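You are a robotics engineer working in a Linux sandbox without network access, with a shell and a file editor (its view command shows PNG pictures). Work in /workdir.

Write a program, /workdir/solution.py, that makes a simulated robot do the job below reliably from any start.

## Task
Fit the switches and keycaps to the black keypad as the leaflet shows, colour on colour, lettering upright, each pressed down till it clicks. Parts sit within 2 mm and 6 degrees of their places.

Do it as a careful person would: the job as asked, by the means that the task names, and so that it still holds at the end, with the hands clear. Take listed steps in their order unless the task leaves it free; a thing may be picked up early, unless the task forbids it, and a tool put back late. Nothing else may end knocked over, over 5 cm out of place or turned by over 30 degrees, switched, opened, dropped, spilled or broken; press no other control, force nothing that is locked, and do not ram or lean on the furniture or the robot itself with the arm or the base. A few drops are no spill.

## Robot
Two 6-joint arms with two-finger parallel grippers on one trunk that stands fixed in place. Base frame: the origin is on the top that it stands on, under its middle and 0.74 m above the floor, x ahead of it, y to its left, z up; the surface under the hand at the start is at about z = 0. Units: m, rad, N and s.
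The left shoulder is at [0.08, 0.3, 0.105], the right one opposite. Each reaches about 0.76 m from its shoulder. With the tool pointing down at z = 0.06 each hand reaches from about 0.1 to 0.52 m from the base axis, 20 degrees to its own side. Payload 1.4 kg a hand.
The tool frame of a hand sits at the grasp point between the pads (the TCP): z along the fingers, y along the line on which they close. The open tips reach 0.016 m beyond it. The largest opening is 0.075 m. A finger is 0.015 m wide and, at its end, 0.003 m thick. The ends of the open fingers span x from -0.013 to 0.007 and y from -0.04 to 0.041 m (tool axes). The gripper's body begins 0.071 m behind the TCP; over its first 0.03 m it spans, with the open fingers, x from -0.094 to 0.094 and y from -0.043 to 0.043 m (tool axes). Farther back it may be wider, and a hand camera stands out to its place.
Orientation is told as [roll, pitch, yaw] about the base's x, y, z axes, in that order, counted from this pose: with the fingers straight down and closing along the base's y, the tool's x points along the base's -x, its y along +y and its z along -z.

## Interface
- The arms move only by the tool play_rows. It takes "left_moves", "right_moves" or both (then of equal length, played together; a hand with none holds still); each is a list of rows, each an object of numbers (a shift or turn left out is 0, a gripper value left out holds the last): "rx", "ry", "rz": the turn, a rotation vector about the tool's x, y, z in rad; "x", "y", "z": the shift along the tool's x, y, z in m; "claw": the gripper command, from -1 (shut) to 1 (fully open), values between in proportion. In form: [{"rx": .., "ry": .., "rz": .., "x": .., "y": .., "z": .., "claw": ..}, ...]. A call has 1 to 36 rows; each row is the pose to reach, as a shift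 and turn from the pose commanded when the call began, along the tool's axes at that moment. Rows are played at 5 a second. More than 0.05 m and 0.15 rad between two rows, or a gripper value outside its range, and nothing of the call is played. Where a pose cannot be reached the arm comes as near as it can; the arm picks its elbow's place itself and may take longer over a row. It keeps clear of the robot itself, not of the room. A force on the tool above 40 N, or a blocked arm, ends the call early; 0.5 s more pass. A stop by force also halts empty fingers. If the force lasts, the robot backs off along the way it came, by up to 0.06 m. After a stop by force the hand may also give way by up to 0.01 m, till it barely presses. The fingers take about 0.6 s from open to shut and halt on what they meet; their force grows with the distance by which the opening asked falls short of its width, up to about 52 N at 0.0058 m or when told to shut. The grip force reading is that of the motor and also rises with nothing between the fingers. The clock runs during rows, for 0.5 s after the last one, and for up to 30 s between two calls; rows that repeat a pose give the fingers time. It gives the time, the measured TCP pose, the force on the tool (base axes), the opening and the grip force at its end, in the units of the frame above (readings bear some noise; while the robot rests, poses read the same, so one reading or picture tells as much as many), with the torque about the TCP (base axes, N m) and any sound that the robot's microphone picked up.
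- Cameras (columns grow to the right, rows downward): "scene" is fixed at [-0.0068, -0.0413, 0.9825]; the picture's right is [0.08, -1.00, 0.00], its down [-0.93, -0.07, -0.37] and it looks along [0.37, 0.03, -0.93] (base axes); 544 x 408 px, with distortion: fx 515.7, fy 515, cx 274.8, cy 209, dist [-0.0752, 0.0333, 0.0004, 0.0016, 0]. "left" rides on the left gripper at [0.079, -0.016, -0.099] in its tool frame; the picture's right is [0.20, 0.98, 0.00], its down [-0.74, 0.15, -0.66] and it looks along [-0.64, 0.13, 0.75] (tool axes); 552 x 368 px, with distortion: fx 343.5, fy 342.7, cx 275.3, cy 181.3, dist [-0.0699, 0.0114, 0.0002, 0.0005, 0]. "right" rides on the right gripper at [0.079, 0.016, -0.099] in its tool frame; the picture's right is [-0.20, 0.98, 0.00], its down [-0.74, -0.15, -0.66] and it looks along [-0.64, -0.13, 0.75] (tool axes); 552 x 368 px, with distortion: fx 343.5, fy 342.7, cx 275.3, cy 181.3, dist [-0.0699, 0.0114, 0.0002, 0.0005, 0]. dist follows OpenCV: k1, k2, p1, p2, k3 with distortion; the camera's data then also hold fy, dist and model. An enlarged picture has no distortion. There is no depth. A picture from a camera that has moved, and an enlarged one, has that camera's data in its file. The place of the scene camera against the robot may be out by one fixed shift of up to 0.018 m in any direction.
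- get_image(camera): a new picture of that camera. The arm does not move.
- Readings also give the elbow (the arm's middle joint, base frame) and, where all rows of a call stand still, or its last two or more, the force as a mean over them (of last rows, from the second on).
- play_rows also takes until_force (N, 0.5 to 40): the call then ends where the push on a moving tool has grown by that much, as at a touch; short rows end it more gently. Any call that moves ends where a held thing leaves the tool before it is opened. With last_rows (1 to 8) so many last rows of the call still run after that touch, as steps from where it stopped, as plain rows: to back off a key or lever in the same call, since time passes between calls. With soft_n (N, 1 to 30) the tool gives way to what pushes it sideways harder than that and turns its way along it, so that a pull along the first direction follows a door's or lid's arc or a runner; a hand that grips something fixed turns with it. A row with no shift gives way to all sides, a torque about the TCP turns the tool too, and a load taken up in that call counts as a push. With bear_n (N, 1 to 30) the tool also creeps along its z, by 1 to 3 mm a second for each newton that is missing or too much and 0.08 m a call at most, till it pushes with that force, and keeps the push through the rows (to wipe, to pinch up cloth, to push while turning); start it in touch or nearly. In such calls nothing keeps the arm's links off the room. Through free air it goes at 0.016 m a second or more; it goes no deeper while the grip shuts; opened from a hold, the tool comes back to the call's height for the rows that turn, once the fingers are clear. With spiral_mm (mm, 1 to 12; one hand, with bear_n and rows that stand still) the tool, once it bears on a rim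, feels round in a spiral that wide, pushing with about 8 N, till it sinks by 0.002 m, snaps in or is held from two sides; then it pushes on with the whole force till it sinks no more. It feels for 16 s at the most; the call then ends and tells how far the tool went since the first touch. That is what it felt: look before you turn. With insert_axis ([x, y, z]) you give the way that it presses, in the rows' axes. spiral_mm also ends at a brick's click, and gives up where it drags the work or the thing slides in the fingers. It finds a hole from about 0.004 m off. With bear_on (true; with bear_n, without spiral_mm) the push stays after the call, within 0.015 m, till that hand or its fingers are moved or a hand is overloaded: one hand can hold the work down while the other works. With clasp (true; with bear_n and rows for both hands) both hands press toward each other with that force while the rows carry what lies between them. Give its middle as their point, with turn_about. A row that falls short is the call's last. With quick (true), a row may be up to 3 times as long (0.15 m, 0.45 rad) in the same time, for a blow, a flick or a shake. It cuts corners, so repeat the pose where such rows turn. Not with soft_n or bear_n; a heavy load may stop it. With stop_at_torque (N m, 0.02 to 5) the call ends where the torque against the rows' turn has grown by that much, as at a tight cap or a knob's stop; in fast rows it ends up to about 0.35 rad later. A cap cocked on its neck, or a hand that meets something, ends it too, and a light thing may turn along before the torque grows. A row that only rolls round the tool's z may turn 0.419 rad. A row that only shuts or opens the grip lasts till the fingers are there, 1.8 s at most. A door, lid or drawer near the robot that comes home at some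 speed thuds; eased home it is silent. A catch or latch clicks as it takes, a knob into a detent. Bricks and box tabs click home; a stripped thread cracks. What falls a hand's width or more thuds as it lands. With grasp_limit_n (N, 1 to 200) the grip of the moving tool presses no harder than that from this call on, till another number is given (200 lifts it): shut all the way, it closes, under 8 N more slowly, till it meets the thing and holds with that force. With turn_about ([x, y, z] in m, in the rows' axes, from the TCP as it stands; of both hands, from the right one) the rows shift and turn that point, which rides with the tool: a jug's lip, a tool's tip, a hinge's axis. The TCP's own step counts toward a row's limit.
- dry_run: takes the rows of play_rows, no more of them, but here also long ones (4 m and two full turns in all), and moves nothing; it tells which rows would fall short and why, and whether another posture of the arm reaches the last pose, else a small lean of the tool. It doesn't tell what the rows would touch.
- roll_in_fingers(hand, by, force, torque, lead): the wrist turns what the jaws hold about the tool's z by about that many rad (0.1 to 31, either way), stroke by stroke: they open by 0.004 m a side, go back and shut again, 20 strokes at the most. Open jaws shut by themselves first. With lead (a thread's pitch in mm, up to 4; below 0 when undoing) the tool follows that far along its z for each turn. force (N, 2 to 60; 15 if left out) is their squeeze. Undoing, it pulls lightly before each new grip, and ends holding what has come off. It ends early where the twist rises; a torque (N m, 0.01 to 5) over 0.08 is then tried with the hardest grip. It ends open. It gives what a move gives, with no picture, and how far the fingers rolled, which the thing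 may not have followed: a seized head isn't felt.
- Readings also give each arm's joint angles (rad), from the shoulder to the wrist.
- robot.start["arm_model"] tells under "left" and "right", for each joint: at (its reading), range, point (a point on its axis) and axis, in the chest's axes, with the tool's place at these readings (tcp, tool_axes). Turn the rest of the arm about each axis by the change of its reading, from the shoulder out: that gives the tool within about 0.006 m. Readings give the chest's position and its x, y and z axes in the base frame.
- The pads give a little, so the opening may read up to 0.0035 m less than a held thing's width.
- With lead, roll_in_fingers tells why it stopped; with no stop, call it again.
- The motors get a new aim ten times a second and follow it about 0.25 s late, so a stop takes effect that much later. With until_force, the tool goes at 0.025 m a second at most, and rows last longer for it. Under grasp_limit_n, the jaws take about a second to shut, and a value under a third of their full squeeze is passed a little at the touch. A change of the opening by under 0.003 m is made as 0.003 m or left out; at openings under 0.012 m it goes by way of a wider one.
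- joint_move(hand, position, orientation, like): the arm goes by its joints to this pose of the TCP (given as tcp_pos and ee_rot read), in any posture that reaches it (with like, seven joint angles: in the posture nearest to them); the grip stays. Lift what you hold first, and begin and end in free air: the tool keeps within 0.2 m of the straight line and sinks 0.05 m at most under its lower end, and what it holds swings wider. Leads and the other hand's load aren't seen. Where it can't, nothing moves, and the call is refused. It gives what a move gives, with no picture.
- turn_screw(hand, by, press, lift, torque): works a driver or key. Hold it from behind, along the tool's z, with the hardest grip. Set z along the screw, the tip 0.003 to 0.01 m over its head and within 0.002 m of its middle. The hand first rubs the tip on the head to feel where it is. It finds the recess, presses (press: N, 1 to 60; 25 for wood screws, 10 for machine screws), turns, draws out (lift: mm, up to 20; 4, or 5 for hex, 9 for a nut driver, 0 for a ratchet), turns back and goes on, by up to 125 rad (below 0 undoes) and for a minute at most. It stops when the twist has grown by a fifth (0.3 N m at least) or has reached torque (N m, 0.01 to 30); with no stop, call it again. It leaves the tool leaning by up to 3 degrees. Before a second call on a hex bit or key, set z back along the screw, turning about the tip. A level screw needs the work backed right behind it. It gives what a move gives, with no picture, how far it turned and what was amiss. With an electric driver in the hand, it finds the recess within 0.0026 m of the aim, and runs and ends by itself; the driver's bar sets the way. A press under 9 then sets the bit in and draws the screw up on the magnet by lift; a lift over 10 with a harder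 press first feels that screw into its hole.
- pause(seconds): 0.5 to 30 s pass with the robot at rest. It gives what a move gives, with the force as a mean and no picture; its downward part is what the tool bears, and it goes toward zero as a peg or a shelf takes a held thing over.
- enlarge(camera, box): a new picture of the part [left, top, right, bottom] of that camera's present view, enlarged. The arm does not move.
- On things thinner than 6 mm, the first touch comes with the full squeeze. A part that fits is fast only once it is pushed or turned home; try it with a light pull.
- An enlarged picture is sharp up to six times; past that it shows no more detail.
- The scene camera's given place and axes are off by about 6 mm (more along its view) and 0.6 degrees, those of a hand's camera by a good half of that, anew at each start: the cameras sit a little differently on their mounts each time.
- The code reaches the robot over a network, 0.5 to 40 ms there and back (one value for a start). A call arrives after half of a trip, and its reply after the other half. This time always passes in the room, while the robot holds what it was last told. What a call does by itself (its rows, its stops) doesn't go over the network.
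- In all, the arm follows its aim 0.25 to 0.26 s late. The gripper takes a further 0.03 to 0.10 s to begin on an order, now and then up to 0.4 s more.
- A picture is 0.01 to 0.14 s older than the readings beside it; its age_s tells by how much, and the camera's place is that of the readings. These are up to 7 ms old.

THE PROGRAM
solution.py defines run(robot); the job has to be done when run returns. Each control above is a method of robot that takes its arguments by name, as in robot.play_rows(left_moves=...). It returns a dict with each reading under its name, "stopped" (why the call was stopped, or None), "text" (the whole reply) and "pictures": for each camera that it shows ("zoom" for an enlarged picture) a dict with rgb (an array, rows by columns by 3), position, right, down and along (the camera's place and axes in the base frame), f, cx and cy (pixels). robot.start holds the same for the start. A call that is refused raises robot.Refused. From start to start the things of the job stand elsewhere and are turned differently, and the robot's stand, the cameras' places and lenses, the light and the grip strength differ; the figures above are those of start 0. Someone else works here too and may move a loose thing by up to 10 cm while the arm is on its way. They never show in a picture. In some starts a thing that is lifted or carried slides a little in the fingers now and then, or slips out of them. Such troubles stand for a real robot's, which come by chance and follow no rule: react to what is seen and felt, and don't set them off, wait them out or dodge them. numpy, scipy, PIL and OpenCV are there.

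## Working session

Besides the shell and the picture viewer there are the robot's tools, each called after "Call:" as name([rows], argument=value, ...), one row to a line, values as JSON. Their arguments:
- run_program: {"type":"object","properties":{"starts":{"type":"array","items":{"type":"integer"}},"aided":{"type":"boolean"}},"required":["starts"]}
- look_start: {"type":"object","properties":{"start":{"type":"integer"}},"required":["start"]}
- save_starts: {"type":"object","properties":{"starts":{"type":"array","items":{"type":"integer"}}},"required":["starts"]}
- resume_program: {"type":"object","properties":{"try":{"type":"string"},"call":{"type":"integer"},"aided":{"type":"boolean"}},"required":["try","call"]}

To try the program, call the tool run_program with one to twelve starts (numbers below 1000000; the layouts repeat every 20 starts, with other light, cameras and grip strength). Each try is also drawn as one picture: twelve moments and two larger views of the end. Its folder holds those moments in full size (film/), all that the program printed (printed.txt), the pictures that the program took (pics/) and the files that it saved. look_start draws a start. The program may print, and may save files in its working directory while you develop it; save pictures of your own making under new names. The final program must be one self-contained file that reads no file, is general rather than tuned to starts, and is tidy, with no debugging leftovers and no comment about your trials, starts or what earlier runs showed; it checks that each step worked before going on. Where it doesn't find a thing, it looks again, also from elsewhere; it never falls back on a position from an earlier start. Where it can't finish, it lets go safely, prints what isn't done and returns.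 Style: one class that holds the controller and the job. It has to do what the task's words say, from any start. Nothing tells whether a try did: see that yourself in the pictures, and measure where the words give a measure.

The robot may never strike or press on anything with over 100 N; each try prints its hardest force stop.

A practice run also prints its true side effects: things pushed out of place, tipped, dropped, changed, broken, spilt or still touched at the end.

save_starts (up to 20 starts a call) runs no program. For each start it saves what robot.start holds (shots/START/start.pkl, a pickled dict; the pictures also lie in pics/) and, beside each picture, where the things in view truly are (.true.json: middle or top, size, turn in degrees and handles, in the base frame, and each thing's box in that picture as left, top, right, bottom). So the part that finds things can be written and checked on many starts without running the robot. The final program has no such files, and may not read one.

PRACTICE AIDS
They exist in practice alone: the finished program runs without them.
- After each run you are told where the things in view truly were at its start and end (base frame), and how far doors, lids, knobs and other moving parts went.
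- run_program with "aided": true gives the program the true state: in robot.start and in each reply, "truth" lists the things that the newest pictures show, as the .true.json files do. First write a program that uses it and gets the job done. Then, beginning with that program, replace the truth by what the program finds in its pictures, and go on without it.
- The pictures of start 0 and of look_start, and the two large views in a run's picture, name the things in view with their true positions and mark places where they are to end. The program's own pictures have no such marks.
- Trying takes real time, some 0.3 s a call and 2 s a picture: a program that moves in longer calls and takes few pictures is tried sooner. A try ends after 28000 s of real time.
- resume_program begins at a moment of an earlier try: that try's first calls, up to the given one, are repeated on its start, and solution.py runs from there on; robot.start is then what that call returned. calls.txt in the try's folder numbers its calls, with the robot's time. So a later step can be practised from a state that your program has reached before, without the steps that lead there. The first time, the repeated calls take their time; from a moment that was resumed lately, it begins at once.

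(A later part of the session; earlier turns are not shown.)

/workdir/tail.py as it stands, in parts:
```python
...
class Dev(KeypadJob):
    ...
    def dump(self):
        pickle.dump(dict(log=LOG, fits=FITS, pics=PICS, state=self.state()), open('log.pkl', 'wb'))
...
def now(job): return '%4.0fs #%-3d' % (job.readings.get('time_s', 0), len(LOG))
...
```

```bash
cd /workdir && sed -n 315,600p core.py
```

```text
            return sign * np.where(tinted, sample(images[1], at), sample(images[0], at))

        if radius == 0:
            grid = np.linspace(-1, 1, 31) * search * scale
            shifts = np.stack(np.meshgrid(grid, grid), -1).reshape(-1, 1, 2)
            probe = normals * max(1.5, grid[1] - grid[0])
            contrast = np.tanh((brightness(pixels + shifts - probe) - brightness(pixels + shifts + probe)) / 25)
            shift = shifts[np.where(crease, abs(contrast), contrast).mean(1).argmax(), 0] / scale
            pose = frame(camera[:3, :2] @ shift) @ pose
            continue
        steps = np.arange(-radius - 3, radius + 3.1, 0.5)
        line = pixels + np.multiply.outer(steps, normals)
        profile = sum(brightness(line + k * normals[:, ::-1] * (1, -1)) for k in (-1, 0, 1)) / 3
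        slope = -2 * gaussian_filter1d(profile, 1.6, axis=0, order=1)
        slope = np.where(crease, abs(slope), slope)
        peak = (slope * np.exp(-0.5 * (steps[:, None] / (radius + 0.5)) ** 2))[5:-5].argmax(0) + 5
        before, top, after = (slope[peak + k, np.arange(len(peak))] for k in (-1, 0, 1))
        fine = np.clip((before - after) / np.minimum(before - 2 * top + after, -1e-6), -2, 2) / 4
        edges = pixels + (steps[peak] + fine)[:, None] * normals
        for _ in range(4):
            local = apply(inv(camera) @ pose, points)
            miss = ((edges - project(picture, pose, points)) * normals).sum(1)
            weight = (top > 2) / (1 + (miss / max(0.5, radius / 4)) ** 2) / radius
            pull = np.c_[normals, -(normals * local[:, :2]).sum(1) / local[:, 2]] * picture.f / local[:, 2:]
            pull = pull @ camera[:3, :3].T
            rows = np.c_[pull, np.cross(points @ pose[:3, :3].T, pull)]
            prior = np.repeat([100.0, firmness], 3) ** 2
            pose = nudged(pose, np.linalg.solve(rows.T * weight @ rows + np.diag(prior),
                                                rows.T * weight @ miss + prior * offset(start, pose)))
    matched = (top > 2) & (abs(miss) < 1.2)
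    return Record(pose=pose, score=matched.mean(), evidence=np.sum(matched - 0.4))


def likeness(picture, shape, pose, seen, step=4):
    """Overlap between the painted shape and the tones seen."""
    drawn = paint(picture, shape, pose, step)
    return np.sum((drawn == seen) & (drawn > 0)) / max(np.sum((drawn > 0) | (seen == COLOURED)), 1)


def recognise(picture, blob, kind, colour):
    """Pose of a part of that kind that best explains the coloured blob."""
    shape = KINDS[kind].shape
    seen = np.where(picture.value < 0.45 * np.median(picture.value), DARK, 0).astype(np.uint8)
    outlines = cv2.findContours(blob.mask.astype(np.uint8), cv2.RETR_EXTERNAL, cv2.CHAIN_APPROX_NONE)[0]
    seen = cv2.drawContours(seen, outlines, -1, COLOURED, cv2.FILLED)[::4, ::4]
    patch, eye = np.argwhere(seen == COLOURED)[:, ::-1] * 4, picture.pose[:3, 3]
    guesses = []
    for rest in KINDS[kind].rests:
        for pose in frame(blob.place) @ turned(Z, np.arange(0, 360 if rest % 180 else 90, 12)) @ turned(Y, rest):
            for _ in range(2):
                drawn = np.argwhere(paint(picture, shape, pose, 4) == COLOURED)[:, ::-1] * 4
                if min(len(drawn), len(patch)) > 3:
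                    origin, growth = project(picture, pose, np.zeros(3)), np.sqrt(len(patch) / len(drawn))
                    ray = rays(picture, patch.mean(0) + (origin - drawn.mean(0)) * growth)
                    pose[:3, 3] = eye + ray / norm(ray) * norm(pose[:3, 3] - eye) / growth
            guesses.append((likeness(picture, shape, pose, seen), pose))
    results = [fit(picture, shape, pose, colour) for _, pose in sorted(guesses, key=lambda g: -g[0])[:4]]
    for result in results:
        overlap = likeness(picture, shape, result.pose, seen)
        result.kind, result.score, result.evidence = kind, result.score * overlap, result.evidence * overlap
    return max(results, key=lambda result: result.evidence)


def read_letter(picture, pose, colour):
    """The cap's pose turned so that its lettering is upright, or None if no F is to be seen."""
    across, up = np.meshgrid(np.arange(-5, 0.5, 0.25), np.arange(-4, 3.5, 0.25))
    points = np.c_[across.ravel(), up.ravel(), np.full(up.size, LETTER_Z + 0.01)] * MM
    ink = np.any([(points @ s.planes[:, :3].T + s.planes[:, 3] < 0).all(1) for s in LETTER], axis=0)
    shifts = np.array([(x, y, 0) for x in range(-3, 4) for y in range(-3, 4)])[:, None] * 0.3 * MM
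    poses, image = pose @ turned(Z, [0, 90, 180, 270]), -chroma(picture, colour)
    matches = [np.corrcoef(ink, sample(image, project(picture, p, points + shifts)) + 1e-6 * ink)[0, 1:].max()
               for p in poses]
    second, best = np.sort(matches)[-2:]
    return poses[np.argmax(matches)] if best > 0.6 and best > second + 0.15 else None


def find_keypad(picture, height):
    """Pose of the keypad and the colours of its sockets, from the row of five stripes."""
    marks = [(colour, blob.place) for colour in HUES
             for blob in blobs(picture, colour_mask(picture, colour), height) if 6 < blob.area < 70]
    places, best = np.array([place for _, place in marks]), Record(score=0.0)
    span = (SOCKETS[-1] - SOCKETS[0]) * MM
    for first, last in permutations(places, 2):
        stretch = norm(last - first) / span
        gaps = norm(np.linspace(first, last, 5)[:, None] - places, axis=2)
        colours = [marks[k][0] for k in gaps.argmin(1)]
        if abs(stretch - 1) > 0.2 or gaps.min(1).max() > 3.5 * MM or len(set(colours)) < 5:
            continue
        eye, heading = picture.pose[:3, 3], np.arctan2(*(last - first)[1::-1])
        row = frame(eye + ((first + last) / 2 - eye) / stretch, heading * Z)
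        for pose in row @ turned(X, [-5, 0, 5]) @ frame(np.array([-SOCKETS[2], -STRIPE_Y, 0]) * MM):
            result = fit(picture, PRINT, fit(picture, PRINT[:5], pose, firmness=60).pose)
            if result.score > best.score:
                best, result.colours = result, colours
    return best


# ---------------------------------------------------------------- kinematics

JOINTS = [0, 1, 3, 4, 5, 6]                        # the third of the seven readings is fixed
STIFFNESS = np.array([100, 110, 95, 10, 10, 10])   # N m / rad
BACKLASH = np.array([3.3, 1.3, 0.7, 1.8, 2.4, 2.2]) * 0.001
RUN_UP = np.array([7, 10, 10, 13, 13, 13]) * 0.001   # the least move that surely gets a joint sliding


def forward(arm, joints):
    """Tool pose at these joint readings; they may be a stack."""
    turns = (joints - arm.home)[..., None] * arm.axes
    links = frame(arm.points, turns) @ frame(-arm.points)
    pose = arm.tool
    for k in range(5, -1, -1):
        pose = links[..., k, :, :] @ pose
    return pose


def inverse(arm, tool):
    """Joint readings for a stack of tool poses, with the elbow up; NaN where out of reach."""
    base, normal, bend, roll = arm.points[0], arm.axes[1], arm.axes[4], arm.axes[5]
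    ahead = np.cross(normal, Z)
    plane = ahead - 1j * Z
    wrist = arm.points[4] + bend * (bend @ (arm.points[5] - arm.points[4]))
    shoulder, elbow, forearm, centre = (np.vstack([arm.points[1:4], wrist]) - base) @ plane
    motion = tool @ inv(arm.tool)
    target = (motion @ np.r_[wrist, 1])[..., :3] - base
    swing = np.arctan2(target @ normal, target @ ahead)
    unswing = frame(turn=-np.multiply.outer(swing, Z))[..., :3, :3]
    rest, target = unswing @ motion[..., :3, :3], (unswing @ target[..., None])[..., 0]
    pitch = np.angle((np.cross(normal, rest @ roll) @ plane) / (np.cross(normal, roll) @ plane))
    span = target @ plane - (centre - forearm) * np.exp(1j * pitch) - shoulder
    upper, lower = elbow - shoulder, forearm - elbow
    cosine = (abs(span) ** 2 - abs(upper) ** 2 - abs(lower) ** 2) / (2 * abs(upper * lower))
    fold = np.arccos(np.clip(cosine, -1, 1)) - np.angle(lower / upper)
    lift = np.angle(span / (upper + lower * np.exp(1j * fold)))
    rest = frame(turn=-np.multiply.outer(pitch, normal))[..., :3, :3] @ rest
    wag = np.arctan2(rest @ roll @ np.cross(bend, roll), rest @ roll @ roll)
    spin = np.arctan2(bend @ rest @ np.cross(bend, roll), bend @ rest @ bend)
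    joints = arm.home + np.stack([swing * arm.axes[0, 2], lift, fold, pitch - lift - fold, wag, spin], axis=-1)
    return np.where(abs(cosine)[..., None] < 1, joints, np.nan)


def leeway(arm, joints):
    """Angle to the nearest joint limit; negative where there is no posture."""
    room = np.minimum(joints - arm.limits[:, 0], arm.limits[:, 1] - joints).min(-1)
    return np.nan_to_num(room, nan=-1.0)


# ---------------------------------------------------------------- the job

SQUEEZE = 28.0          # N
HOVER = 24 * MM         # from where a grip or a place is approached
PLAY = 4 * MM           # between an open finger and the part
REGRIP = 4.0            # the cost of one more grip, against those of awkward ones
AREA = np.array([(0.09, -0.72), (0.64, 0.48)])   # corners of the area that the hands keep to


class KeypadJob:
    """Controls the two arms and does the job."""

    def __init__(self, robot):
        self.robot = robot
        self.readings, self.tools = {}, {}
        self.take_readings(robot.start)
        self.arms = [self.describe_arm(side) for side in ('right', 'left')]
        self.parts = [Record(kind=kind, colour=colour, name=f'{colour} {kind}', pose=None, seen=None,
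                             lettered=False, seated=False)
                      for kind in KINDS for colour in HUES]
        self.keypad, self.sockets, self.board = None, {}, 0.006
        self.nests, self.views = [], []

    # ------------------------------------------------------------ the arms

    def describe_arm(self, side):
        start = self.robot.start
        model, chest, lens = start['arm_model'][side], np.array(start['chest position']), start['pictures'][side]
        axes = np.array(model['axis'])[JOINTS]
        tool = frame(chest + model['tcp'], Rotation.from_matrix(np.transpose(model['tool_axes'])).as_rotvec())
        mount = inv(self.tools[side]) @ camera_pose(lens)
        arm = Record(side=side, home=np.array(model['at'])[JOINTS], limits=np.array(model['range'])[JOINTS],
                      points=chest + np.array(model['point'])[JOINTS], axes=axes / norm(axes, axis=1)[:, None],
                      tool=tool, lens=lens, mount=mount, camera=inv(TIPS) @ mount,
                      base=np.eye(4), offsets=np.zeros(6), tips=TIPS, command=None, way=np.zeros(6), part=None, held=None,
                      sag=np.array([0, -0.002, 0, 0, 0, 0]), slack=np.array([7, 20, 17, 13, 11, 11]) * 0.001)
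        arm.park = self.posture(arm, frame((0.24, 1.15 * arm.points[0, 1], 0.14)) @ DOWN)
        return arm

    def call(self, control, **arguments):
        reply = getattr(self.robot, control)(**arguments)
        self.take_readings(reply)
        return reply

    def take_readings(self, reply):
        self.readings.update(reply)
        for side in ('right', 'left'):
            if side + '_tcp_pos' in reply:
                turn = Rotation.from_euler('xyz', reply[side + '_ee_rot']).as_rotvec()
                self.tools[side] = frame(reply[side + '_tcp_pos'], turn) @ DOWN

    def joints(self, arm):
        return inverse(arm, self.tools[arm.side]) - arm.way * BACKLASH

    def opening(self, arm):
        return self.readings[arm.side + '_opening']

    def hand(self, arm, joints=None):
        """Where the hand truly is at these joint readings, or now."""
        return arm.base @ forward(arm, (self.joints(arm) if joints is None else joints) + arm.offsets) @ arm.tips

    def posture(self, arm, hand):
        return inverse(arm, inv(arm.base) @ hand @ inv(arm.tips)) - arm.offsets

    def jacobian(self, arm, joints):
        return offset(self.hand(arm, joints + 1e-4 * np.eye(6)), self.hand(arm, joints)).T / 1e-4

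    def hold_still(self, arm):
        """Commands the arm to where it is, so that its command is known."""
        arm.command = self.joints(arm) + arm.sag
        tool = forward(arm, arm.command)
        self.call('joint_move', hand=arm.side, position=tool[:3, 3].tolist(),
                  orientation=Rotation.from_matrix((tool @ DOWN)[:3, :3]).as_euler('xyz').tolist(),
                  like=self.readings[arm.side + '_joint angles'])

    def play(self, arm, commands):
        """Sends joint commands as rows and returns the replies' text."""
        commands = np.vstack([arm.command, np.clip(commands, *(arm.limits + (0.005, -0.005)).T)])
        tools = forward(arm, commands)
        steps = offset(tools[1:], tools[:-1])
        counts = np.maximum(norm(steps[:, :3], axis=1) / 0.042, norm(steps[:, 3:], axis=1) / 0.135).astype(int) + 1
        commands = np.vstack([np.linspace(a, b, n + 1)[1:] for a, b, n in zip(commands, commands[1:], counts)])
        text = ''
        for chunk in np.split(commands, range(36, len(commands), 36)):
            rows = offset(inv(forward(arm, arm.command)) @ forward(arm, chunk), np.eye(4))
            moves = [dict(zip(('x', 'y', 'z', 'rx', 'ry', 'rz'), row)) for row in rows.tolist()]
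            reply = self.call('play_rows', **{arm.side + '_moves': moves})
            arm.command, text = chunk[-1], text + reply['text']
            if reply['stopped']:
                arm.command = self.joints(arm)
                raise RuntimeError(f'the {arm.side} arm was stopped: {reply["stopped"]}')
        return text

    def follow(self, arm, path):
        """Follows a joint path, each joint commanded ahead by what friction holds it back, and eases off."""
        path, commands = np.vstack([self.joints(arm), path]), []
        for step, joints in zip(np.diff(path, axis=0), path[1:]):
            moving = abs(step) > 1e-4
            arm.way = np.where(moving, np.sign(step), arm.way)
            commands.append(joints + arm.sag + arm.way * arm.slack * np.where(moving, 1, 0.5))
        rest = path[-1] + arm.sag + 0.5 * arm.way * arm.slack
        self.play(arm, [commands[0] + path[0] - path[1]] + commands + 4 * commands[-1:] + [rest])
        ran = moving & ((path[-1] - path[-6:][0]) * arm.way > 0.8 * RUN_UP)
        miss = ran * np.clip(path[-1] - self.joints(arm), -0.005, 0.005)
        arm.sag, arm.slack = arm.sag + 0.2 * miss, arm.slack + 0.2 * miss * arm.way

    def glide(self, arm, *hands, step=4 * MM):
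        """Moves the hand along straight lines through these poses."""
        poses = [self.hand(arm)]
        for hand in hands:
            start, change = poses[-1], offset(hand, poses[-1])
            count = int(max(norm(change[:3]) / step, norm(change[3:]) / 0.05)) + 2
            poses += [nudged(start, change * k / count) for k in range(1, count + 1)]
        path = self.posture(arm, np.array(poses[1:]))
        if leeway(arm, path).min() < -0.03:
            raise RuntimeError(f'the {arm.side} arm is at the end of its reach')
        self.follow(arm, path)

    def align(self, arm, hand, tolerance):
        """Corrects the hand's pose till the readings agree with it.

        A joint that sticks cannot make a small step. So few joints are used, and each backs off
        upward and takes a new run at its aim.
        """
        scale = np.r_[tolerance, tolerance, 0.9 * MM, np.full(3, 0.014)]
        choices = np.array(list(np.ndindex(*[2] * 6))[1:])
        for _ in range(10):
            joints, error = self.joints(arm), offset(hand, self.hand(arm)) / scale
            if max(norm(error[:2]), abs(error[2]), norm(error[3:]) / 2) < 1:
                break
            effect = self.jacobian(arm, joints) / scale[:, None]
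            steps = np.linalg.pinv(effect * choices[:, None]) @ error
            costs = norm(error - steps @ effect.T, axis=1) ** 2 + choices @ (0.002 * norm(effect, axis=0)) ** 2
            aim = joints + steps[costs.argmin()]
            back = aim + choices[costs.argmin()] * np.where(effect[2] < 0, -RUN_UP, RUN_UP)
            self.follow(arm, np.vstack([np.linspace([joints], back, 3)[1:, 0], back, np.linspace(back, aim, 5)]))

    def set_opening(self, arm, opening):
        claw = float(np.clip(opening / 0.0375 - 1, -1, 1))
        self.call('play_rows', **{arm.side + '_moves': [{'claw': claw}]}, grasp_limit_n=SQUEEZE)
```

```bash
cd /workdir && sed -n 600,855p core.py
```

```text
        self.call('play_rows', **{arm.side + '_moves': [{'claw': claw}]}, grasp_limit_n=SQUEEZE)

    # ------------------------------------------------------------ keeping clear of things

    def hand_points(self, arm, opening):
        finger = FINGER_WIRE + Y * opening / 2
        return np.vstack([finger, finger * (1, -1, 1), BODY_WIRE, apply(arm.camera, corners(CAMERA))])

    def height_map(self, arm, margin, without=()):
        """Height of what is in the arm's way, in cells of 1 mm, each thing widened by the margin."""
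        things = [s.points for pose in self.nests for s in moved(NEST, pose)]
        things += [] if self.keypad is None else [s.points for s in moved(KEYPAD + LEAFLET, self.keypad)]
        things += [apply(part.pose, corners(KINDS[part.kind].shape)) for part in self.parts
                   if part.pose is not None and part.name not in without]
        things += [apply(self.hand(other, other.park), self.hand_points(other, 0.11))
                   for other in self.arms if other is not arm]
        heights = np.full(np.round((AREA[1] - AREA[0]) / MM).astype(int), self.board, np.float32)
        for points in sorted(things, key=lambda points: points[:, 2].max()):
            outline = cv2.convexHull(np.round((points[:, :2] - AREA[0]) / MM).astype(np.int32)[:, ::-1].copy())
            cv2.fillConvexPoly(heights, outline, float(points[:, 2].max()))
            cv2.polylines(heights, [outline], True, float(points[:, 2].max()), round(2 * margin / MM))
        heights[[0, -1]] = heights[:, [0, -1]] = 1.0
        return heights

    @staticmethod
    def clearance(heights, poses, points):
        """Least height of the points over the map at each pose; those far from the fingertips count lower."""
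        cells = np.float32((frame(np.r_[MM / 2 - AREA[0], 0]) @ poses)[..., :3, :] / MM)
        x, y, z = np.moveaxis(cells @ np.float32(np.c_[points, np.ones(len(points))].T), -2, 0)
        below = heights[x.astype(np.int32).clip(0, len(heights) - 1), y.astype(np.int32).clip(0, len(heights.T) - 1)]
        return (z * MM - below - np.float32(0.03 * norm(points, axis=1))).min(-1)

    def travel(self, arm, goal):
        """Goes to a posture by the joints, lifted from the shoulder no more than things on the way need."""
        for other in self.arms:
            if other is not arm and abs(self.joints(other) - other.park).max() > 0.1:
                self.move_over(other, other.park)
        self.move_over(arm, goal)

    def move_over(self, arm, goal):
        start, heights = self.joints(arm), self.height_map(arm, 12 * MM)
        points = self.hand_points(arm, self.opening(arm))
        if arm.part:
            points = np.vstack([points, apply(arm.held, corners(KINDS[arm.part.kind].shape))])
        lifts = np.outer(np.arange(0, 0.7, 0.02), -np.eye(6)[1])
        for stops in ((start, goal), (start, arm.park, goal)):
            path = np.vstack([np.linspace(a, b, int(abs(b - a).max() / 0.03) + 2) for a, b in zip(stops, stops[1:])])
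            clear = self.clearance(heights, self.hand(arm, path[:, None] + lifts), points) > 9 * MM
            if clear.any(1).all():
                break
        else:
            raise RuntimeError(f'the {arm.side} arm finds no free way')
        lift = gaussian_filter1d(maximum_filter1d(clear.argmax(1) * 1.0, 9), 2)[:, None] * lifts[1]
        path = np.vstack([start, path + lift, goal])
        hands = self.hand(arm, path)
        steps = offset(hands[1:], hands[:-1])
        length = np.r_[0, np.cumsum(np.maximum(norm(steps[:, :3], axis=1) / 0.03, norm(steps[:, 3:], axis=1) / 0.11))]
        share = np.linspace(0, 1, int(1.3 * length[-1]) + 4)[1:]
        marks = length[-1] * (share - 0.6 * np.sin(2 * np.pi * share) / (2 * np.pi)) 
        self.follow(arm, np.transpose([np.interp(marks, length, column) for column in path.T]))

    # ------------------------------------------------------------ looking

    def picture(self, arm, point=None, width=None):
        """An undistorted, white-balanced picture: the whole view, or that width around a point."""
        size = np.array(arm.lens['rgb'].shape[1::-1])
        corner, window = np.zeros(2), size
        if point is not None:
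            x, y, depth = apply(inv(self.hand(arm) @ arm.camera), point)
            focal = arm.lens['f'] / max(depth, 0.05)
            window = size * np.clip(focal * width / size[0], 1 / 6, 1)
            corner = np.clip((arm.lens['cx'] + focal * x, arm.lens['cy'] + focal * y) - window / 2, 0, size - window)
        area = np.r_[corner, corner + window].astype(int).tolist()
        zoom = self.call('enlarge', camera=arm.side, box=area)['pictures']['zoom']
        self.tools[arm.side] = camera_pose(zoom) @ inv(arm.mount)
        hand, rgb = self.hand(arm), np.float32(zoom['rgb'])
        grey = rgb.mean(2)
        plain = (np.ptp(rgb, axis=2) < 0.25 * rgb.max(2)) & (grey > 30) & (grey < 240)
        if plain.any():
            rgb /= np.median(rgb[plain] / grey[plain, None], axis=0)
        return Record(rgb=rgb, value=rgb.max(2), f=zoom['f'], centre=np.array([zoom['cx'], zoom['cy']]),
                      pose=hand @ arm.camera, hand=moved(fingers(self.opening(arm)) + BODY, hand, HIDING))

    def viewpoints(self, arm, point, distance):
        """Postures that show the point above the fingertips, and the hand's poses there."""
        hands = product(turned(Z, np.arange(-180, 180, 15)), turned(Y, [-30, -15, 0, 15, 30]), DOWN)
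        sight = np.array([0, -0.26, 0.965]) * distance
        hands[:, :3, 3] = point - (hands @ arm.camera @ np.r_[sight, 1])[:, :3]
        joints = self.posture(arm, hands)
        room = self.clearance(self.height_map(arm, 25 * MM), hands, self.hand_points(arm, 0.075))
        good = (leeway(arm, joints) > 0.1) & (room > 0.035) & (hands[:, 0, 3] > 0.17)
        return joints[good], hands[good]

    def look_at(self, arm, point, distance, yaw=0):
        """Brings the point into view, with the hand turned about that way; tells whether it can."""
        joints, hands = self.viewpoints(arm, point, distance)
        if len(joints):
            self.travel(arm, joints[norm(offset(hands, turned(Z, yaw) @ DOWN)[:, 3:], axis=1).argmin()])
        return len(joints) > 0

    def nearer_arm(self, point):
        return min(self.arms, key=lambda arm: norm(arm.points[0] - point))

    def find_camera(self, arm):
        """Finds where the camera sits on the hand from how it sees the fingers."""
        self.set_opening(arm, 0.045)
        results = []
        for yaw in (0, -25, 25):
            self.move_over(arm, self.posture(arm, self.hand(arm, arm.park) @ turned(Z, yaw)))
            picture = self.picture(arm, apply(self.hand(arm), Z * -0.012), 0.085)
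            result = fit(picture, fingers(self.opening(arm)), self.hand(arm), search=0.009, hiding=[], firmness=500)
            results.append((result.score, inv(result.pose) @ picture.pose))
            if result.score > 0.6:
                break
        arm.camera = max(results, key=lambda result: result[0])[1]
        self.set_opening(arm, 0.005)

    def sight_keypad(self, arm, picture):
        """Adds a view of the keypad to those that calibrate the arms; tells whether there was one."""
        result = find_keypad(picture, self.board + CASE_HEIGHT)
        if result.score < 0.5:
            return False
        self.views.append((arm, self.joints(arm), arm.camera @ inv(picture.pose) @ result.pose))
        self.sockets = dict(zip(result.colours, SOCKETS * MM))
        self.calibrate(result.pose)
        return True

    def calibrate(self, keypad):
        """Chooses each arm's joint offsets, stand and hand pose, and a level keypad, to agree with all views."""
        spread = np.r_[np.full(6, 0.03), np.repeat([0.0015, 0.008], 3), np.repeat([0.0015, 0.012], 3)]

        def misfit(values):
            self.keypad = frame(values[:3], values[3] * Z)
            errors = [(values[2] - 0.026) / 0.003]
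            for arm, own in zip(self.arms, values[4:].reshape(2, -1)):
                arm.offsets, arm.tips = own[:6], TIPS @ frame(own[6:9], own[9:12])
                arm.base = frame(arm.points[0] + own[12:15], own[15:]) @ frame(-arm.points[0])
                errors.append(own / spread)
                views = [view[1:] for view in self.views if view[0] is arm]
                if views:
                    joints, seen = map(np.array, zip(*views))
                    errors.append(offset(self.hand(arm, joints) @ seen, self.keypad) / np.repeat([0.0006, 0.005], 3))
            return np.concatenate([np.ravel(error) for error in errors])

        guess = np.r_[keypad[:3, 3], np.arctan2(keypad[1, 0], keypad[0, 0]), np.zeros(2 * len(spread))]
        rough = least_squares(misfit, guess, x_scale=0.01, max_nfev=6).x
        misfit(least_squares(misfit, rough, x_scale=0.01, loss='soft_l1', f_scale=2, max_nfev=8).x)
        self.board = self.keypad[2, 3] - CASE_HEIGHT

    def search_keypad(self):
        for yaw, x in ((0, 0.31), (40, 0.34), (-40, 0.28)):
            for y in (-0.13, -0.22, -0.04, -0.31, 0.05, -0.4, 0.14, 0.23):
                point = np.array([x, y, self.board])
                arm = self.nearer_arm(point)
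                if self.look_at(arm, point, 0.27, yaw) and self.sight_keypad(arm, self.picture(arm, point, 0.28)):
                    return
        raise RuntimeError('the keypad was not found')

    def calibrate_arm(self, arm):
        """Looks at the keypad from postures that differ as much as they can."""
        point = apply(self.keypad, X * SOCKETS[2] * MM)
        choices = np.empty((0, 6))
        for distance in (0.19, 0.24, 0.3, 0.36, 0.42):
            if len(choices) < 30:
                choices = np.vstack([choices, self.viewpoints(arm, point, distance)[0]])
        self.set_opening(arm, 0.075)
        chosen = [self.joints(arm)]
        for _ in range(8):
            gaps = norm((choices[:, None] - chosen) * (2, 2, 2, 1.5, 1.5, 1), axis=2).min(1)
            chosen.append(choices[gaps.argmax()])
        for joints in sorted(chosen[1:], key=lambda joints: joints[5]):
            self.travel(arm, joints)
            point = apply(self.keypad, X * SOCKETS[2] * MM)
            for width in (0.15, 0.24):
                if self.sight_keypad(arm, self.picture(arm, point, width)):
                    break

    def on_board(self, place):
        x, y, _ = apply(inv(self.keypad), place)
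        return abs(x) < 0.5 and -0.2 < y < 0.18

    def on_keypad(self, place, margin=0.0):
        return (abs(apply(inv(self.keypad), place)[:2]) < np.array([0.072, 0.032]) + margin).all()

    def surroundings(self, picture, part, place):
        """The hand and the seated parts near the place; those of the part's colour keep their tones."""
        return picture.hand + [
            body for other in self.parts if other.seated and norm(other.pose[:3, 3] - place) < 0.03
            for body in moved(KINDS[other.kind].shape, other.pose, None if other.colour == part.colour else HIDING)]

    def note(self, part, picture, pose):
        """Reads the lettering of a cap and records the part's pose, as seen and as resting on the board."""
        lettered = read_letter(picture, pose, part.colour) if part.kind == 'cap' and tilt(pose) < 45 else None
        part.lettered = lettered is not None
        if part.lettered:
            hiding = self.surroundings(picture, part, pose[:3, 3])
            part.seen = fit(picture, CAP + LETTER, lettered, part.colour, hiding=hiding).pose
        else:
            part.seen = min(pose @ turned(Z, [0, 90, 180, 270]), key=lambda pose: pose[2, 0])
        gap = apply(part.seen, corners(KINDS[part.kind].shape))[:, 2].min() - self.board
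        part.pose = raised(part.seen, -gap * (gap < 4 * MM))

    def examine(self, picture, colour, place):
        """Finds out from a close picture which loose part the coloured thing at that place is."""
        near = [blob for blob in blobs(picture, colour_mask(picture, colour), place[2])
                if blob.area > 30 and norm(np.cross(blob.place - place, rays(picture, blob.pixel))) < 0.018]
        if near:
            blob = max(near, key=lambda blob: blob.area)
            result = max((recognise(picture, blob, kind, colour) for kind in KINDS), key=lambda r: r.evidence)
            part = next(part for part in self.parts if (part.kind, part.colour) == (result.kind, colour))
            if result.score > 0.4 and not part.seated and all(arm.part is not part for arm in self.arms):
                self.note(part, picture, result.pose)

    def look_again(self, arm, part):
        """Measures a part where it is thought to be; its pose becomes None if it is not there."""
        pose, part.pose = part.pose, None
        place = apply(pose, 0.003 * Z)
        picture = self.picture(arm, place, 0.055)
        result = fit(picture, KINDS[part.kind].shape, pose, part.colour, search=0.005,
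                     hiding=self.surroundings(picture, part, place))
        if result.score > 0.7 or result.score > 0.55 and self.on_keypad(place):
            self.note(part, picture, result.pose)
        else:
            self.examine(picture, part.colour, place)

    def scan(self, arm, keypad_too=False):
        """Examines whatever the camera shows on the board in the colour of a part that is missing."""
        picture = self.picture(arm)
        for colour in HUES:
            parts = [part for part in self.parts if part.colour == colour]
            for blob in blobs(picture, colour_mask(picture, colour), self.board + 0.008):
                gaps = [norm(part.pose[:2, 3] - blob.place[:2]) for part in parts if part.pose is not None]
                if (len(gaps) < len(parts) and min(gaps, default=1) > 0.016 and not blob.cut and 40 < blob.area < 800
                        and self.on_board(blob.place) and (keypad_too or not self.on_keypad(blob.place, 0.01))):
                    self.examine(self.picture(arm, blob.place, 0.055), colour, blob.place)
        return picture

    def find_nests(self, arm, picture):
        """Notes the dark square frames on the board, which the fingers have to avoid."""
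        ground = cv2.medianBlur(np.uint8(picture.value.clip(0, 255)), 91)
        dark = (picture.value < 0.85 * ground) & (picture.rgb.min(2) > 0.6 * picture.value)
        dark = cv2.morphologyEx(np.uint8(dark), cv2.MORPH_OPEN, np.ones((2, 2), np.uint8))
        for blob in blobs(picture, dark, self.board + 0.005):
            if (not blob.cut and 220 < blob.area < 1300 and self.on_board(blob.place) and not self.on_keypad(blob.place)
                    and all(norm(nest[:2, 3] - blob.place[:2]) > 0.02 for nest in self.nests)):
                guess = frame(blob.place - 0.005 * Z - self.keypad[:3, 3]) @ self.keypad
                result = fit(self.picture(arm, blob.place, 0.06), NEST, guess, search=0.009, firmness=300)
                if result.score > 0.45:
                    self.nests.append(result.pose)

    def survey(self, part=None, yaw=0):
        """Looks over the whole board, or from where a part was last seen outward till it is found."""
        points = apply(self.keypad, [(x, -0.01, -CASE_HEIGHT) for x in np.linspace(-0.39, 0.39, 7)])
        if part and part.seen is not None:
            points = sorted([part.seen[:3, 3], *points], key=lambda point: norm(point - part.seen[:3, 3]))
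        for point in points:
```

```bash
cd /workdir && grep -v '^$' runs/023_start0/printed.txt | cut -c1-170 | head -150
```

```text
 172s #1   choose_grip right at [-0.3 -0.   0.1] lean 65 side 0.0 hand tilt 36 yaw -54
 181s #4   note red switch [ 450.1 -107.6   14.3  102.6  125.6] gap 0.4  score 0.86 TRUE [0.461, -0.097, 0.013] yaw 127.0 tilt 102
 181s #4   choose_grip right at [-0.3  0.   0.1] lean 65 side -0.0 hand tilt 38 yaw -55
 195s #8   align 3 tries, left [-0.3  0.1  0.4  0.2  0.5 -0.2]
 199s #11  measure_held at [-1.2 -0.1 -1. ] lean 65 side 1.8 open 14.7 score 0.74 fits 1 TRUE [0.46, -0.099, 0.033] yaw 111.0 tilt 101
 211s #14  measure_held at [-0.9 -0.  -1.3] lean 65 side 1.9 open 14.7 score 0.76 fits 1 TRUE [0.276, -0.082, 0.037] yaw 120.0 tilt 30
 214s #15  align 0 tries, left [ 0.3 -0.6 -0.2  0.2 -0.1  0.1]
 223s #20  note red switch [263.3 -86.4  14.2  30.  -60.6] gap 1.5  score 0.83 TRUE [0.278, -0.08, 0.016] yaw 121.0 tilt 30
 223s #20  choose_grip right at [ 0.  -0.   2.3] lean 0 side 0.0 hand tilt 30 yaw 121
 230s #23  note red switch [263.8 -86.5  14.1  30.5 -58.9] gap 0.1  score 0.76 TRUE [0.278, -0.08, 0.016] yaw 121.0 tilt 30
 230s #23  choose_grip right at [0.  0.  2.3] lean 0 side -0.0 hand tilt 30 yaw 120
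 234s #24  align 0 tries, left [-0.3  1.   0.6  0.4  0.2  0.1]
 239s #27  measure_held at [-1.2  0.1  2.1] lean -1 side 1.3 open 12.6 score 0.70 fits 1 TRUE [0.276, -0.081, 0.04] yaw 122.0 tilt 29
 243s #29  measure_held at [-1.3  0.   2.3] lean -1 side 1.4 open 12.6 score 0.68 fits 18 TRUE [0.344, -0.08, 0.054] yaw 90.0 tilt 0
 243s #30  measure_keypad [ 0.   0.9 -0.1 -0.  -0.1 -0. ] score 0.97
 256s #33  align 2 tries, left [-0.1  0.4  0.2  0.   0.3  0.4]
 256s #34  measure_held at [-1.1  0.1  2. ] lean -1 side 1.4 open 12.6 score 0.75 fits 1 TRUE [0.346, -0.078, 0.037] yaw 90.0 tilt 1
 256s #35  measure_keypad [-0.8  0.8  0.3 -0.1 -0.1 -0. ] score 0.99
 273s #40  align 5 tries, left [ 0.3  0.   0.6 -0.4  0.1  0.4]
 273s #41  measure_held at [-1.2 -0.   2.1] lean -1 side 2.0 open 12.6 score 0.72 fits 1 TRUE [0.345, -0.077, 0.037] yaw 90.0 tilt 1
 273s #42  measure_keypad [-0.6  0.8  0.2 -0.1 -0.1 -0.1] score 0.99
 284s #45  align 3 tries, left [ 0.   0.1  0.9 -0.4  0.8  0.3]
 284s #46  measure_held at [-1.2 -0.   2.1] lean -1 side 2.0 open 12.6 score 0.72 fits 1 TRUE [0.345, -0.077, 0.037] yaw 91.0 tilt 1
 284s #47  measure_keypad [-0.5  0.6  0.2 -0.1 -0.1 -0.1] score 0.98
 291s #49  align 2 tries, left [ 0.3 -0.   0.6 -0.4  0.7  0.2]
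 291s #50  measure_held at [-1.2 -0.   2.1] lean -1 side 1.9 open 12.6 score 0.73 fits 1 TRUE [0.345, -0.077, 0.037] yaw 91.0 tilt 1
 291s #51  measure_keypad [-0.5  0.7  0.2 -0.1 -0.1 -0.1] score 0.99
 294s #52  align 1 tries, left [ 0.2 -0.1  0.6 -0.5  0.6 -0.4]
 294s #53  measure_held at [-1.2 -0.   2.1] lean -1 side 2.0 open 12.6 score 0.73 fits 1 TRUE [0.345, -0.077, 0.037] yaw 91.0 tilt 1
 294s #54  measure_keypad [-0.9  1.3  0.3 -0.1 -0.1  0. ] score 0.98
 294s #54  line_up calls 26
   before [ 0.8  0.2  4.3  0.2 -0.1  0. ]
  #57 play_rows None ['heard: snap']
   push [ 0.4  1.1 -0.9  0.2 -0.1  0.2] [-0.2, 0.5, 6.2] open 12.6
 308s #61  note red switch [332.4 -84.7  27.1   0.2 179.9] gap 0.0  score 0.76 TRUE [0.345, -0.078, 0.029] yaw 91.0 tilt 0
 308s #62  measure_keypad [-0.3  1.5 -0.  -0.1 -0.2  0.3] score 0.97
 308s #62  is_home red switch True [-0.1 -0.5  0.7 -0.   0.   0.9] height -0.14 tol 2.5
 308s #62  choose_grip left at [ 0.3 -0.  -2.1] lean -100 side 0.0 hand tilt -2 yaw 23
 320s #66  note yellow switch [425.2 187.   14.3 102.2  23.1] gap 1.1  score 0.86 TRUE [0.432, 0.195, 0.013] yaw 24.0 tilt 102
 320s #66  choose_grip left at [ 0.3 -0.  -2.1] lean -100 side -0.0 hand tilt -2 yaw 23
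 324s #67  align 0 tries, left [ 0.1  0.1 -0.1 -0.1  0.  -0.1]
 329s #70  measure_held at [ 0.8  0.  -2.3] lean -100 side -0.7 open 14.7 score 0.79 fits 1 TRUE [0.432, 0.196, 0.034] yaw 23.0 tilt 103
 334s #72  measure_held at [ 0.8 -0.  -2.3] lean -100 side -0.2 open 14.7 score 0.84 fits 1 TRUE [0.276, 0.01, 0.034] yaw 28.0 tilt 101
 338s #73  align 0 tries, left [ 0.5 -1.1  0.4 -0.1 -0.3 -0.1]
 346s #78  note yellow switch [264.6   5.1  14.3 102.5  30.1] gap 0.4  score 0.88 TRUE [0.277, 0.013, 0.013] yaw 31.0 tilt 102
 346s #78  choose_grip left at [ 0.3  0.  -1.9] lean -75 side 0.0 hand tilt -28 yaw 30
 352s #81  note yellow switch [264.1   6.9  14.3 102.3  30.2] gap 0.4  score 0.80 TRUE [0.277, 0.013, 0.013] yaw 31.0 tilt 102
 352s #81  choose_grip left at [0.3 0.  0.1] lean -75 side 0.0 hand tilt -27 yaw 30
 356s #82  align 0 tries, left [ 0.4 -0.3  0.8 -0.1  0.1 -0.2]
 360s #85  measure_held at [-0.1  0.  -1.5] lean -76 side -0.3 open 14.7 score 0.87 fits 1 TRUE [0.277, 0.013, 0.037] yaw 32.0 tilt 102
 371s #88  measure_held at [ 0.1 -0.  -1.8] lean -75 side -0.3 open 14.7 score 0.78 fits 1 TRUE [0.273, 0.009, 0.039] yaw 61.0 tilt 30
 374s #89  align 0 tries, left [ 0.2 -1.2  0.9 -0.4 -0.   0. ]
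 382s #94  note yellow switch [ 262.9    4.5   14.1   31.6 -119.5] gap 0.5  score 0.67 TRUE [0.272, 0.008, 0.016] yaw 62.0 tilt 30
 382s #94  choose_grip right at [-0.  -0.   2.3] lean 0 side -0.0 hand tilt 32 yaw 61
 398s #98  note yellow switch [ 261.9    2.7   14.1   30.6 -119.8] gap 0.8  score 0.77 TRUE [0.272, 0.008, 0.016] yaw 62.0 tilt 30
 398s #98  choose_grip right at [0.  0.  2.3] lean 0 side 0.0 hand tilt 31 yaw 60
 402s #99  align 0 tries, left [-1.1 -0.4  0.2  0.1  0.2 -0.2]
 406s #102 measure_held at [ 1.1 -0.   1.6] lean -1 side 2.9 open 12.6 score 0.76 fits 1 TRUE [0.272, 0.007, 0.041] yaw 61.0 tilt 30
 413s #104 measure_held at [1.2 0.  1.3] lean -1 side 2.7 open 12.6 score 0.77 fits 1 TRUE [0.274, -0.079, 0.04] yaw -28.0 tilt 30
 417s #105 align 0 tries, left [ 0.4 -0.7 -0.2  0.1  0.  -0.3]
 426s #110 note yellow switch [263.9 -85.   14.1  30.8 151.3] gap 0.2  score 0.73 TRUE [0.275, -0.079, 0.016] yaw -28.0 tilt 30
 426s #110 choose_grip right at [ 0.  -0.   2.3] lean -0 side 0.0 hand tilt 31 yaw -30
 430s #113 note yellow switch [263.3 -85.1  14.1  30.6 151.1] gap 0.3  score 0.76 TRUE [0.275, -0.079, 0.016] yaw -28.0 tilt 30
 430s #113 choose_grip right at [-0.   0.   2.3] lean 0 side 0.0 hand tilt 31 yaw -30
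 437s #115 align 1 tries, left [ 0.8  0.6  0.7  0.1 -0.  -0.1]
 442s #118 measure_held at [-0.4  0.1  1.3] lean 0 side 0.3 open 12.9 score 0.67 fits 18 TRUE [0.276, -0.079, 0.042] yaw -28.0 tilt 31
 447s #120 measure_held at [-0.4  0.1  1.4] lean 1 side 0.6 open 12.9 score 0.77 fits 1 TRUE [0.275, -0.079, 0.039] yaw -28.0 tilt 30
 454s #122 align 1 tries, left [-0.1 -0.2  0.2 -0.1  0.1  0.1]
 463s #127 note yellow switch [263.9 -86.2  14.1  30.9 151.7] gap 0.2  score 0.77 TRUE [0.275, -0.081, 0.016] yaw -28.0 tilt 30
 463s #127 choose_grip right at [0.  0.  2.3] lean -0 side -0.0 hand tilt 31 yaw -29
 467s #130 note yellow switch [263.5 -87.3  14.1  30.5 151.2] gap 0.3  score 0.78 TRUE [0.275, -0.081, 0.016] yaw -28.0 tilt 30
 467s #130 choose_grip right at [0.  0.  2.3] lean -0 side -0.0 hand tilt 31 yaw -29
 471s #131 align 0 tries, left [ 0.6 -0.3  0.3 -0.3  0.  -0.1]
 476s #134 measure_held at [-0.9  0.1  1.9] lean 0 side 0.5 open 12.6 score 0.70 fits 18 TRUE [0.277, -0.082, 0.041] yaw -28.0 tilt 30
 486s #136 measure_held at [-0.8  0.1  1.8] lean 0 side 1.0 open 12.6 score 0.70 fits 18 TRUE [0.344, -0.098, 0.054] yaw 90.0 tilt 0
 486s #137 measure_keypad [-0.1  0.4 -0.4  0.1 -0.3 -0.1] score 0.99
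 492s #138 align 0 tries, left [ 0.2 -0.3  0.6 -0.1 -0.2 -0.1]
 492s #139 measure_held at [-0.8  0.1  1.9] lean 0 side 0.9 open 12.6 score 0.72 fits 1 TRUE [0.345, -0.097, 0.036] yaw 91.0 tilt 1
 492s #140 measure_keypad [-0.6  0.4  0.2  0.1 -0.2 -0.1] score 0.99
 492s #140 line_up calls 5
   before [ 0.9 -0.5  1.5 -0.3 -0.3  0.1]
   push [ 0.8 -0.7 -0.3 -0.1  0.  -0. ] [-0.1, 1.0, 9.8] open 12.6
  #144 play_rows None ['heard: snap']
   push [ 0.9 -0.3 -2.  -0.   0.  -0. ] [1.2, 1.7, 14.1] open 12.6
 506s #148 note yellow switch [ 333.  -105.6   27.1    0.2  -90.7] gap 0.0  score 0.74 TRUE [0.345, -0.098, 0.029] yaw 91.0 tilt 0
 506s #149 measure_keypad [ 0.5  0.6 -0.2  0.2 -0.3 -0.1] score 0.98
 506s #149 is_home yellow switch True [-0.1 -0.5  0.6 -0.   0.2  0.6] height -0.27 tol 2.5
 506s #149 choose_grip right at [-0. -0.  4.] lean 0 side -0.0 hand tilt 0 yaw 95
 512s #152 note red cap [ 460.1 -169.     6.4    0.2  -85.1] gap 0.9 F score 0.97 TRUE [0.473, -0.16, 0.012] yaw -84.0 tilt 0
 512s #152 choose_grip right at [0. 0. 4.] lean -0 side -0.0 hand tilt -0 yaw 95
 516s #153 align 0 tries, left [-0.6  0.2 -0.8 -0.3  0.4 -0.1]
 520s #156 measure_held at [-0.6  0.4  4. ] lean -0 side -2.7 open 17.1 score 0.93 fits 1 TRUE [0.47, -0.16, 0.032] yaw -84.0 tilt 3
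 524s #158 measure_held at [-0.5  0.4  3.9] lean -0 side -2.7 open 17.1 score 0.88 fits 1 TRUE [0.344, -0.079, 0.061] yaw -90.0 tilt 0
 524s #159 measure_keypad [-0.1  0.3  0.   0.  -0.  -0.1] score 0.96
 534s #162 align 2 tries, left [-0.3 -0.  -0.3  0.1  0.3  0.5]
 534s #163 measure_held at [-0.5  0.4  4. ] lean -0 side -2.6 open 17.1 score 0.93 fits 1 TRUE [0.345, -0.078, 0.049] yaw -91.0 tilt 1
 534s #164 measure_keypad [-0.1  0.7 -0.  -0.1 -0.2  0.1] score 0.98
 534s #164 line_up calls 7
   before [ 0.6 -0.3  1.6 -0.1 -0.  -0.2]
   push [ 0.1 -0.1 -0.1 -0.1  0.2 -0.2] [0.0, 0.2, 8.1] open 17.1
  #168 play_rows None ['heard: snap']
   push [ 0.2 -0.4 -2.1  0.   0.2 -0.4] [1.0, -0.2, 12.7] open 17.1
 548s #172 note red cap [333.9 -86.   34.2   0.3 -91.2] gap 0.0 F score 0.98 TRUE [0.345, -0.078, 0.039] yaw -90.0 tilt 0
 548s #173 measure_keypad [ 0.7 -0.  -0.2 -0.1 -0.1 -0.3] score 0.99
 548s #173 is_home red cap True [-0.1 -0.3  1.1 -0.2  0.1  0.3] height 0.59 tol 2.5
 548s #173 choose_grip right at [ 0. -0.  4.] lean -0 side -0.0 hand tilt -0 yaw -93
 561s #177 note yellow cap [ 454.4 -340.3    6.4    0.4   86.8] gap 0.8 F score 0.89 TRUE [0.469, -0.331, 0.012] yaw 88.0 tilt 0
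 561s #177 choose_grip right at [ 0. -0.  4.] lean -0 side 0.0 hand tilt 0 yaw -93
 565s #178 align 0 tries, left [-0.3  0.9  0.2 -0.1  0.3 -0. ]
 570s #181 measure_held at [1.7 0.1 2.2] lean -0 side -0.5 open 17.5 score 0.95 fits 1 TRUE [0.47, -0.331, 0.035] yaw 88.0 tilt 0
 580s #184 measure_held at [1.8 0.1 2.2] lean -0 side -0.8 open 17.1 score 0.85 fits 5 TRUE [0.341, -0.1, 0.062] yaw -90.0 tilt 1
 580s #185 measure_keypad [ 0.8  0.5 -0.   0.1 -0.3 -0.2] score 0.98
 594s #189 align 3 tries, left [ 0.1 -0.4  0.1 -0.4  0.1  0.2]
 594s #190 measure_held at [1.8 0.1 2.2] lean -0 side -0.7 open 17.1 score 0.88 fits 1 TRUE [0.345, -0.097, 0.049] yaw -90.0 tilt 2
 594s #191 measure_keypad [ 0.2  0.2 -0.   0.  -0.2 -0. ] score 0.99
 594s #191 line_up calls 8
   before [ 0.4  0.2  1.9  0.  -0.   0.1]
   push [ 0.5  0.2  0.6  0.1  0.2 -0.1] [1.6, 0.2, 9.3] open 17.1
  #195 play_rows None ['heard: snap']
   push [-0.   0.2 -1.1  0.1  0.2 -0.1] [-0.4, -0.1, 12.4] open 17.1
 608s #199 note yellow cap [ 333.6 -106.3   34.1    0.2  -91.1] gap 0.0 F score 0.87 TRUE [0.345, -0.098, 0.039] yaw -90.0 tilt 0
 608s #200 measure_keypad [ 1.  -0.  -0.3  0.1 -0.3 -0.3] score 0.98
 608s #200 is_home yellow cap True [-0.1 -0.6  1.  -0.4  0.4  0.4] height -0.07 tol 2.5
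real 340.58058190345764 cpu 40.515421854
```

```bash
cd /workdir && cat > full.py <<'EOF'
def run(robot):
    import sys
    out, sys.stdout = sys.stdout, open('trace.txt', 'w', buffering=1)
    job = Dev(robot); t = time.time()
    try: job.run()
    except Exception: traceback.print_exc(file=sys.stdout); traceback.print_exc(file=out)
    finally:
        job.dump(); sys.stdout = out
        print('real %.0f cpu %.0f' % (time.time() - t, time.process_time()), now(job), 'not done', [p.name for p in job.parts if not p.seated])
EOF
cat core.py tail.py full.py > solution.py
```

```text
(no output)
```

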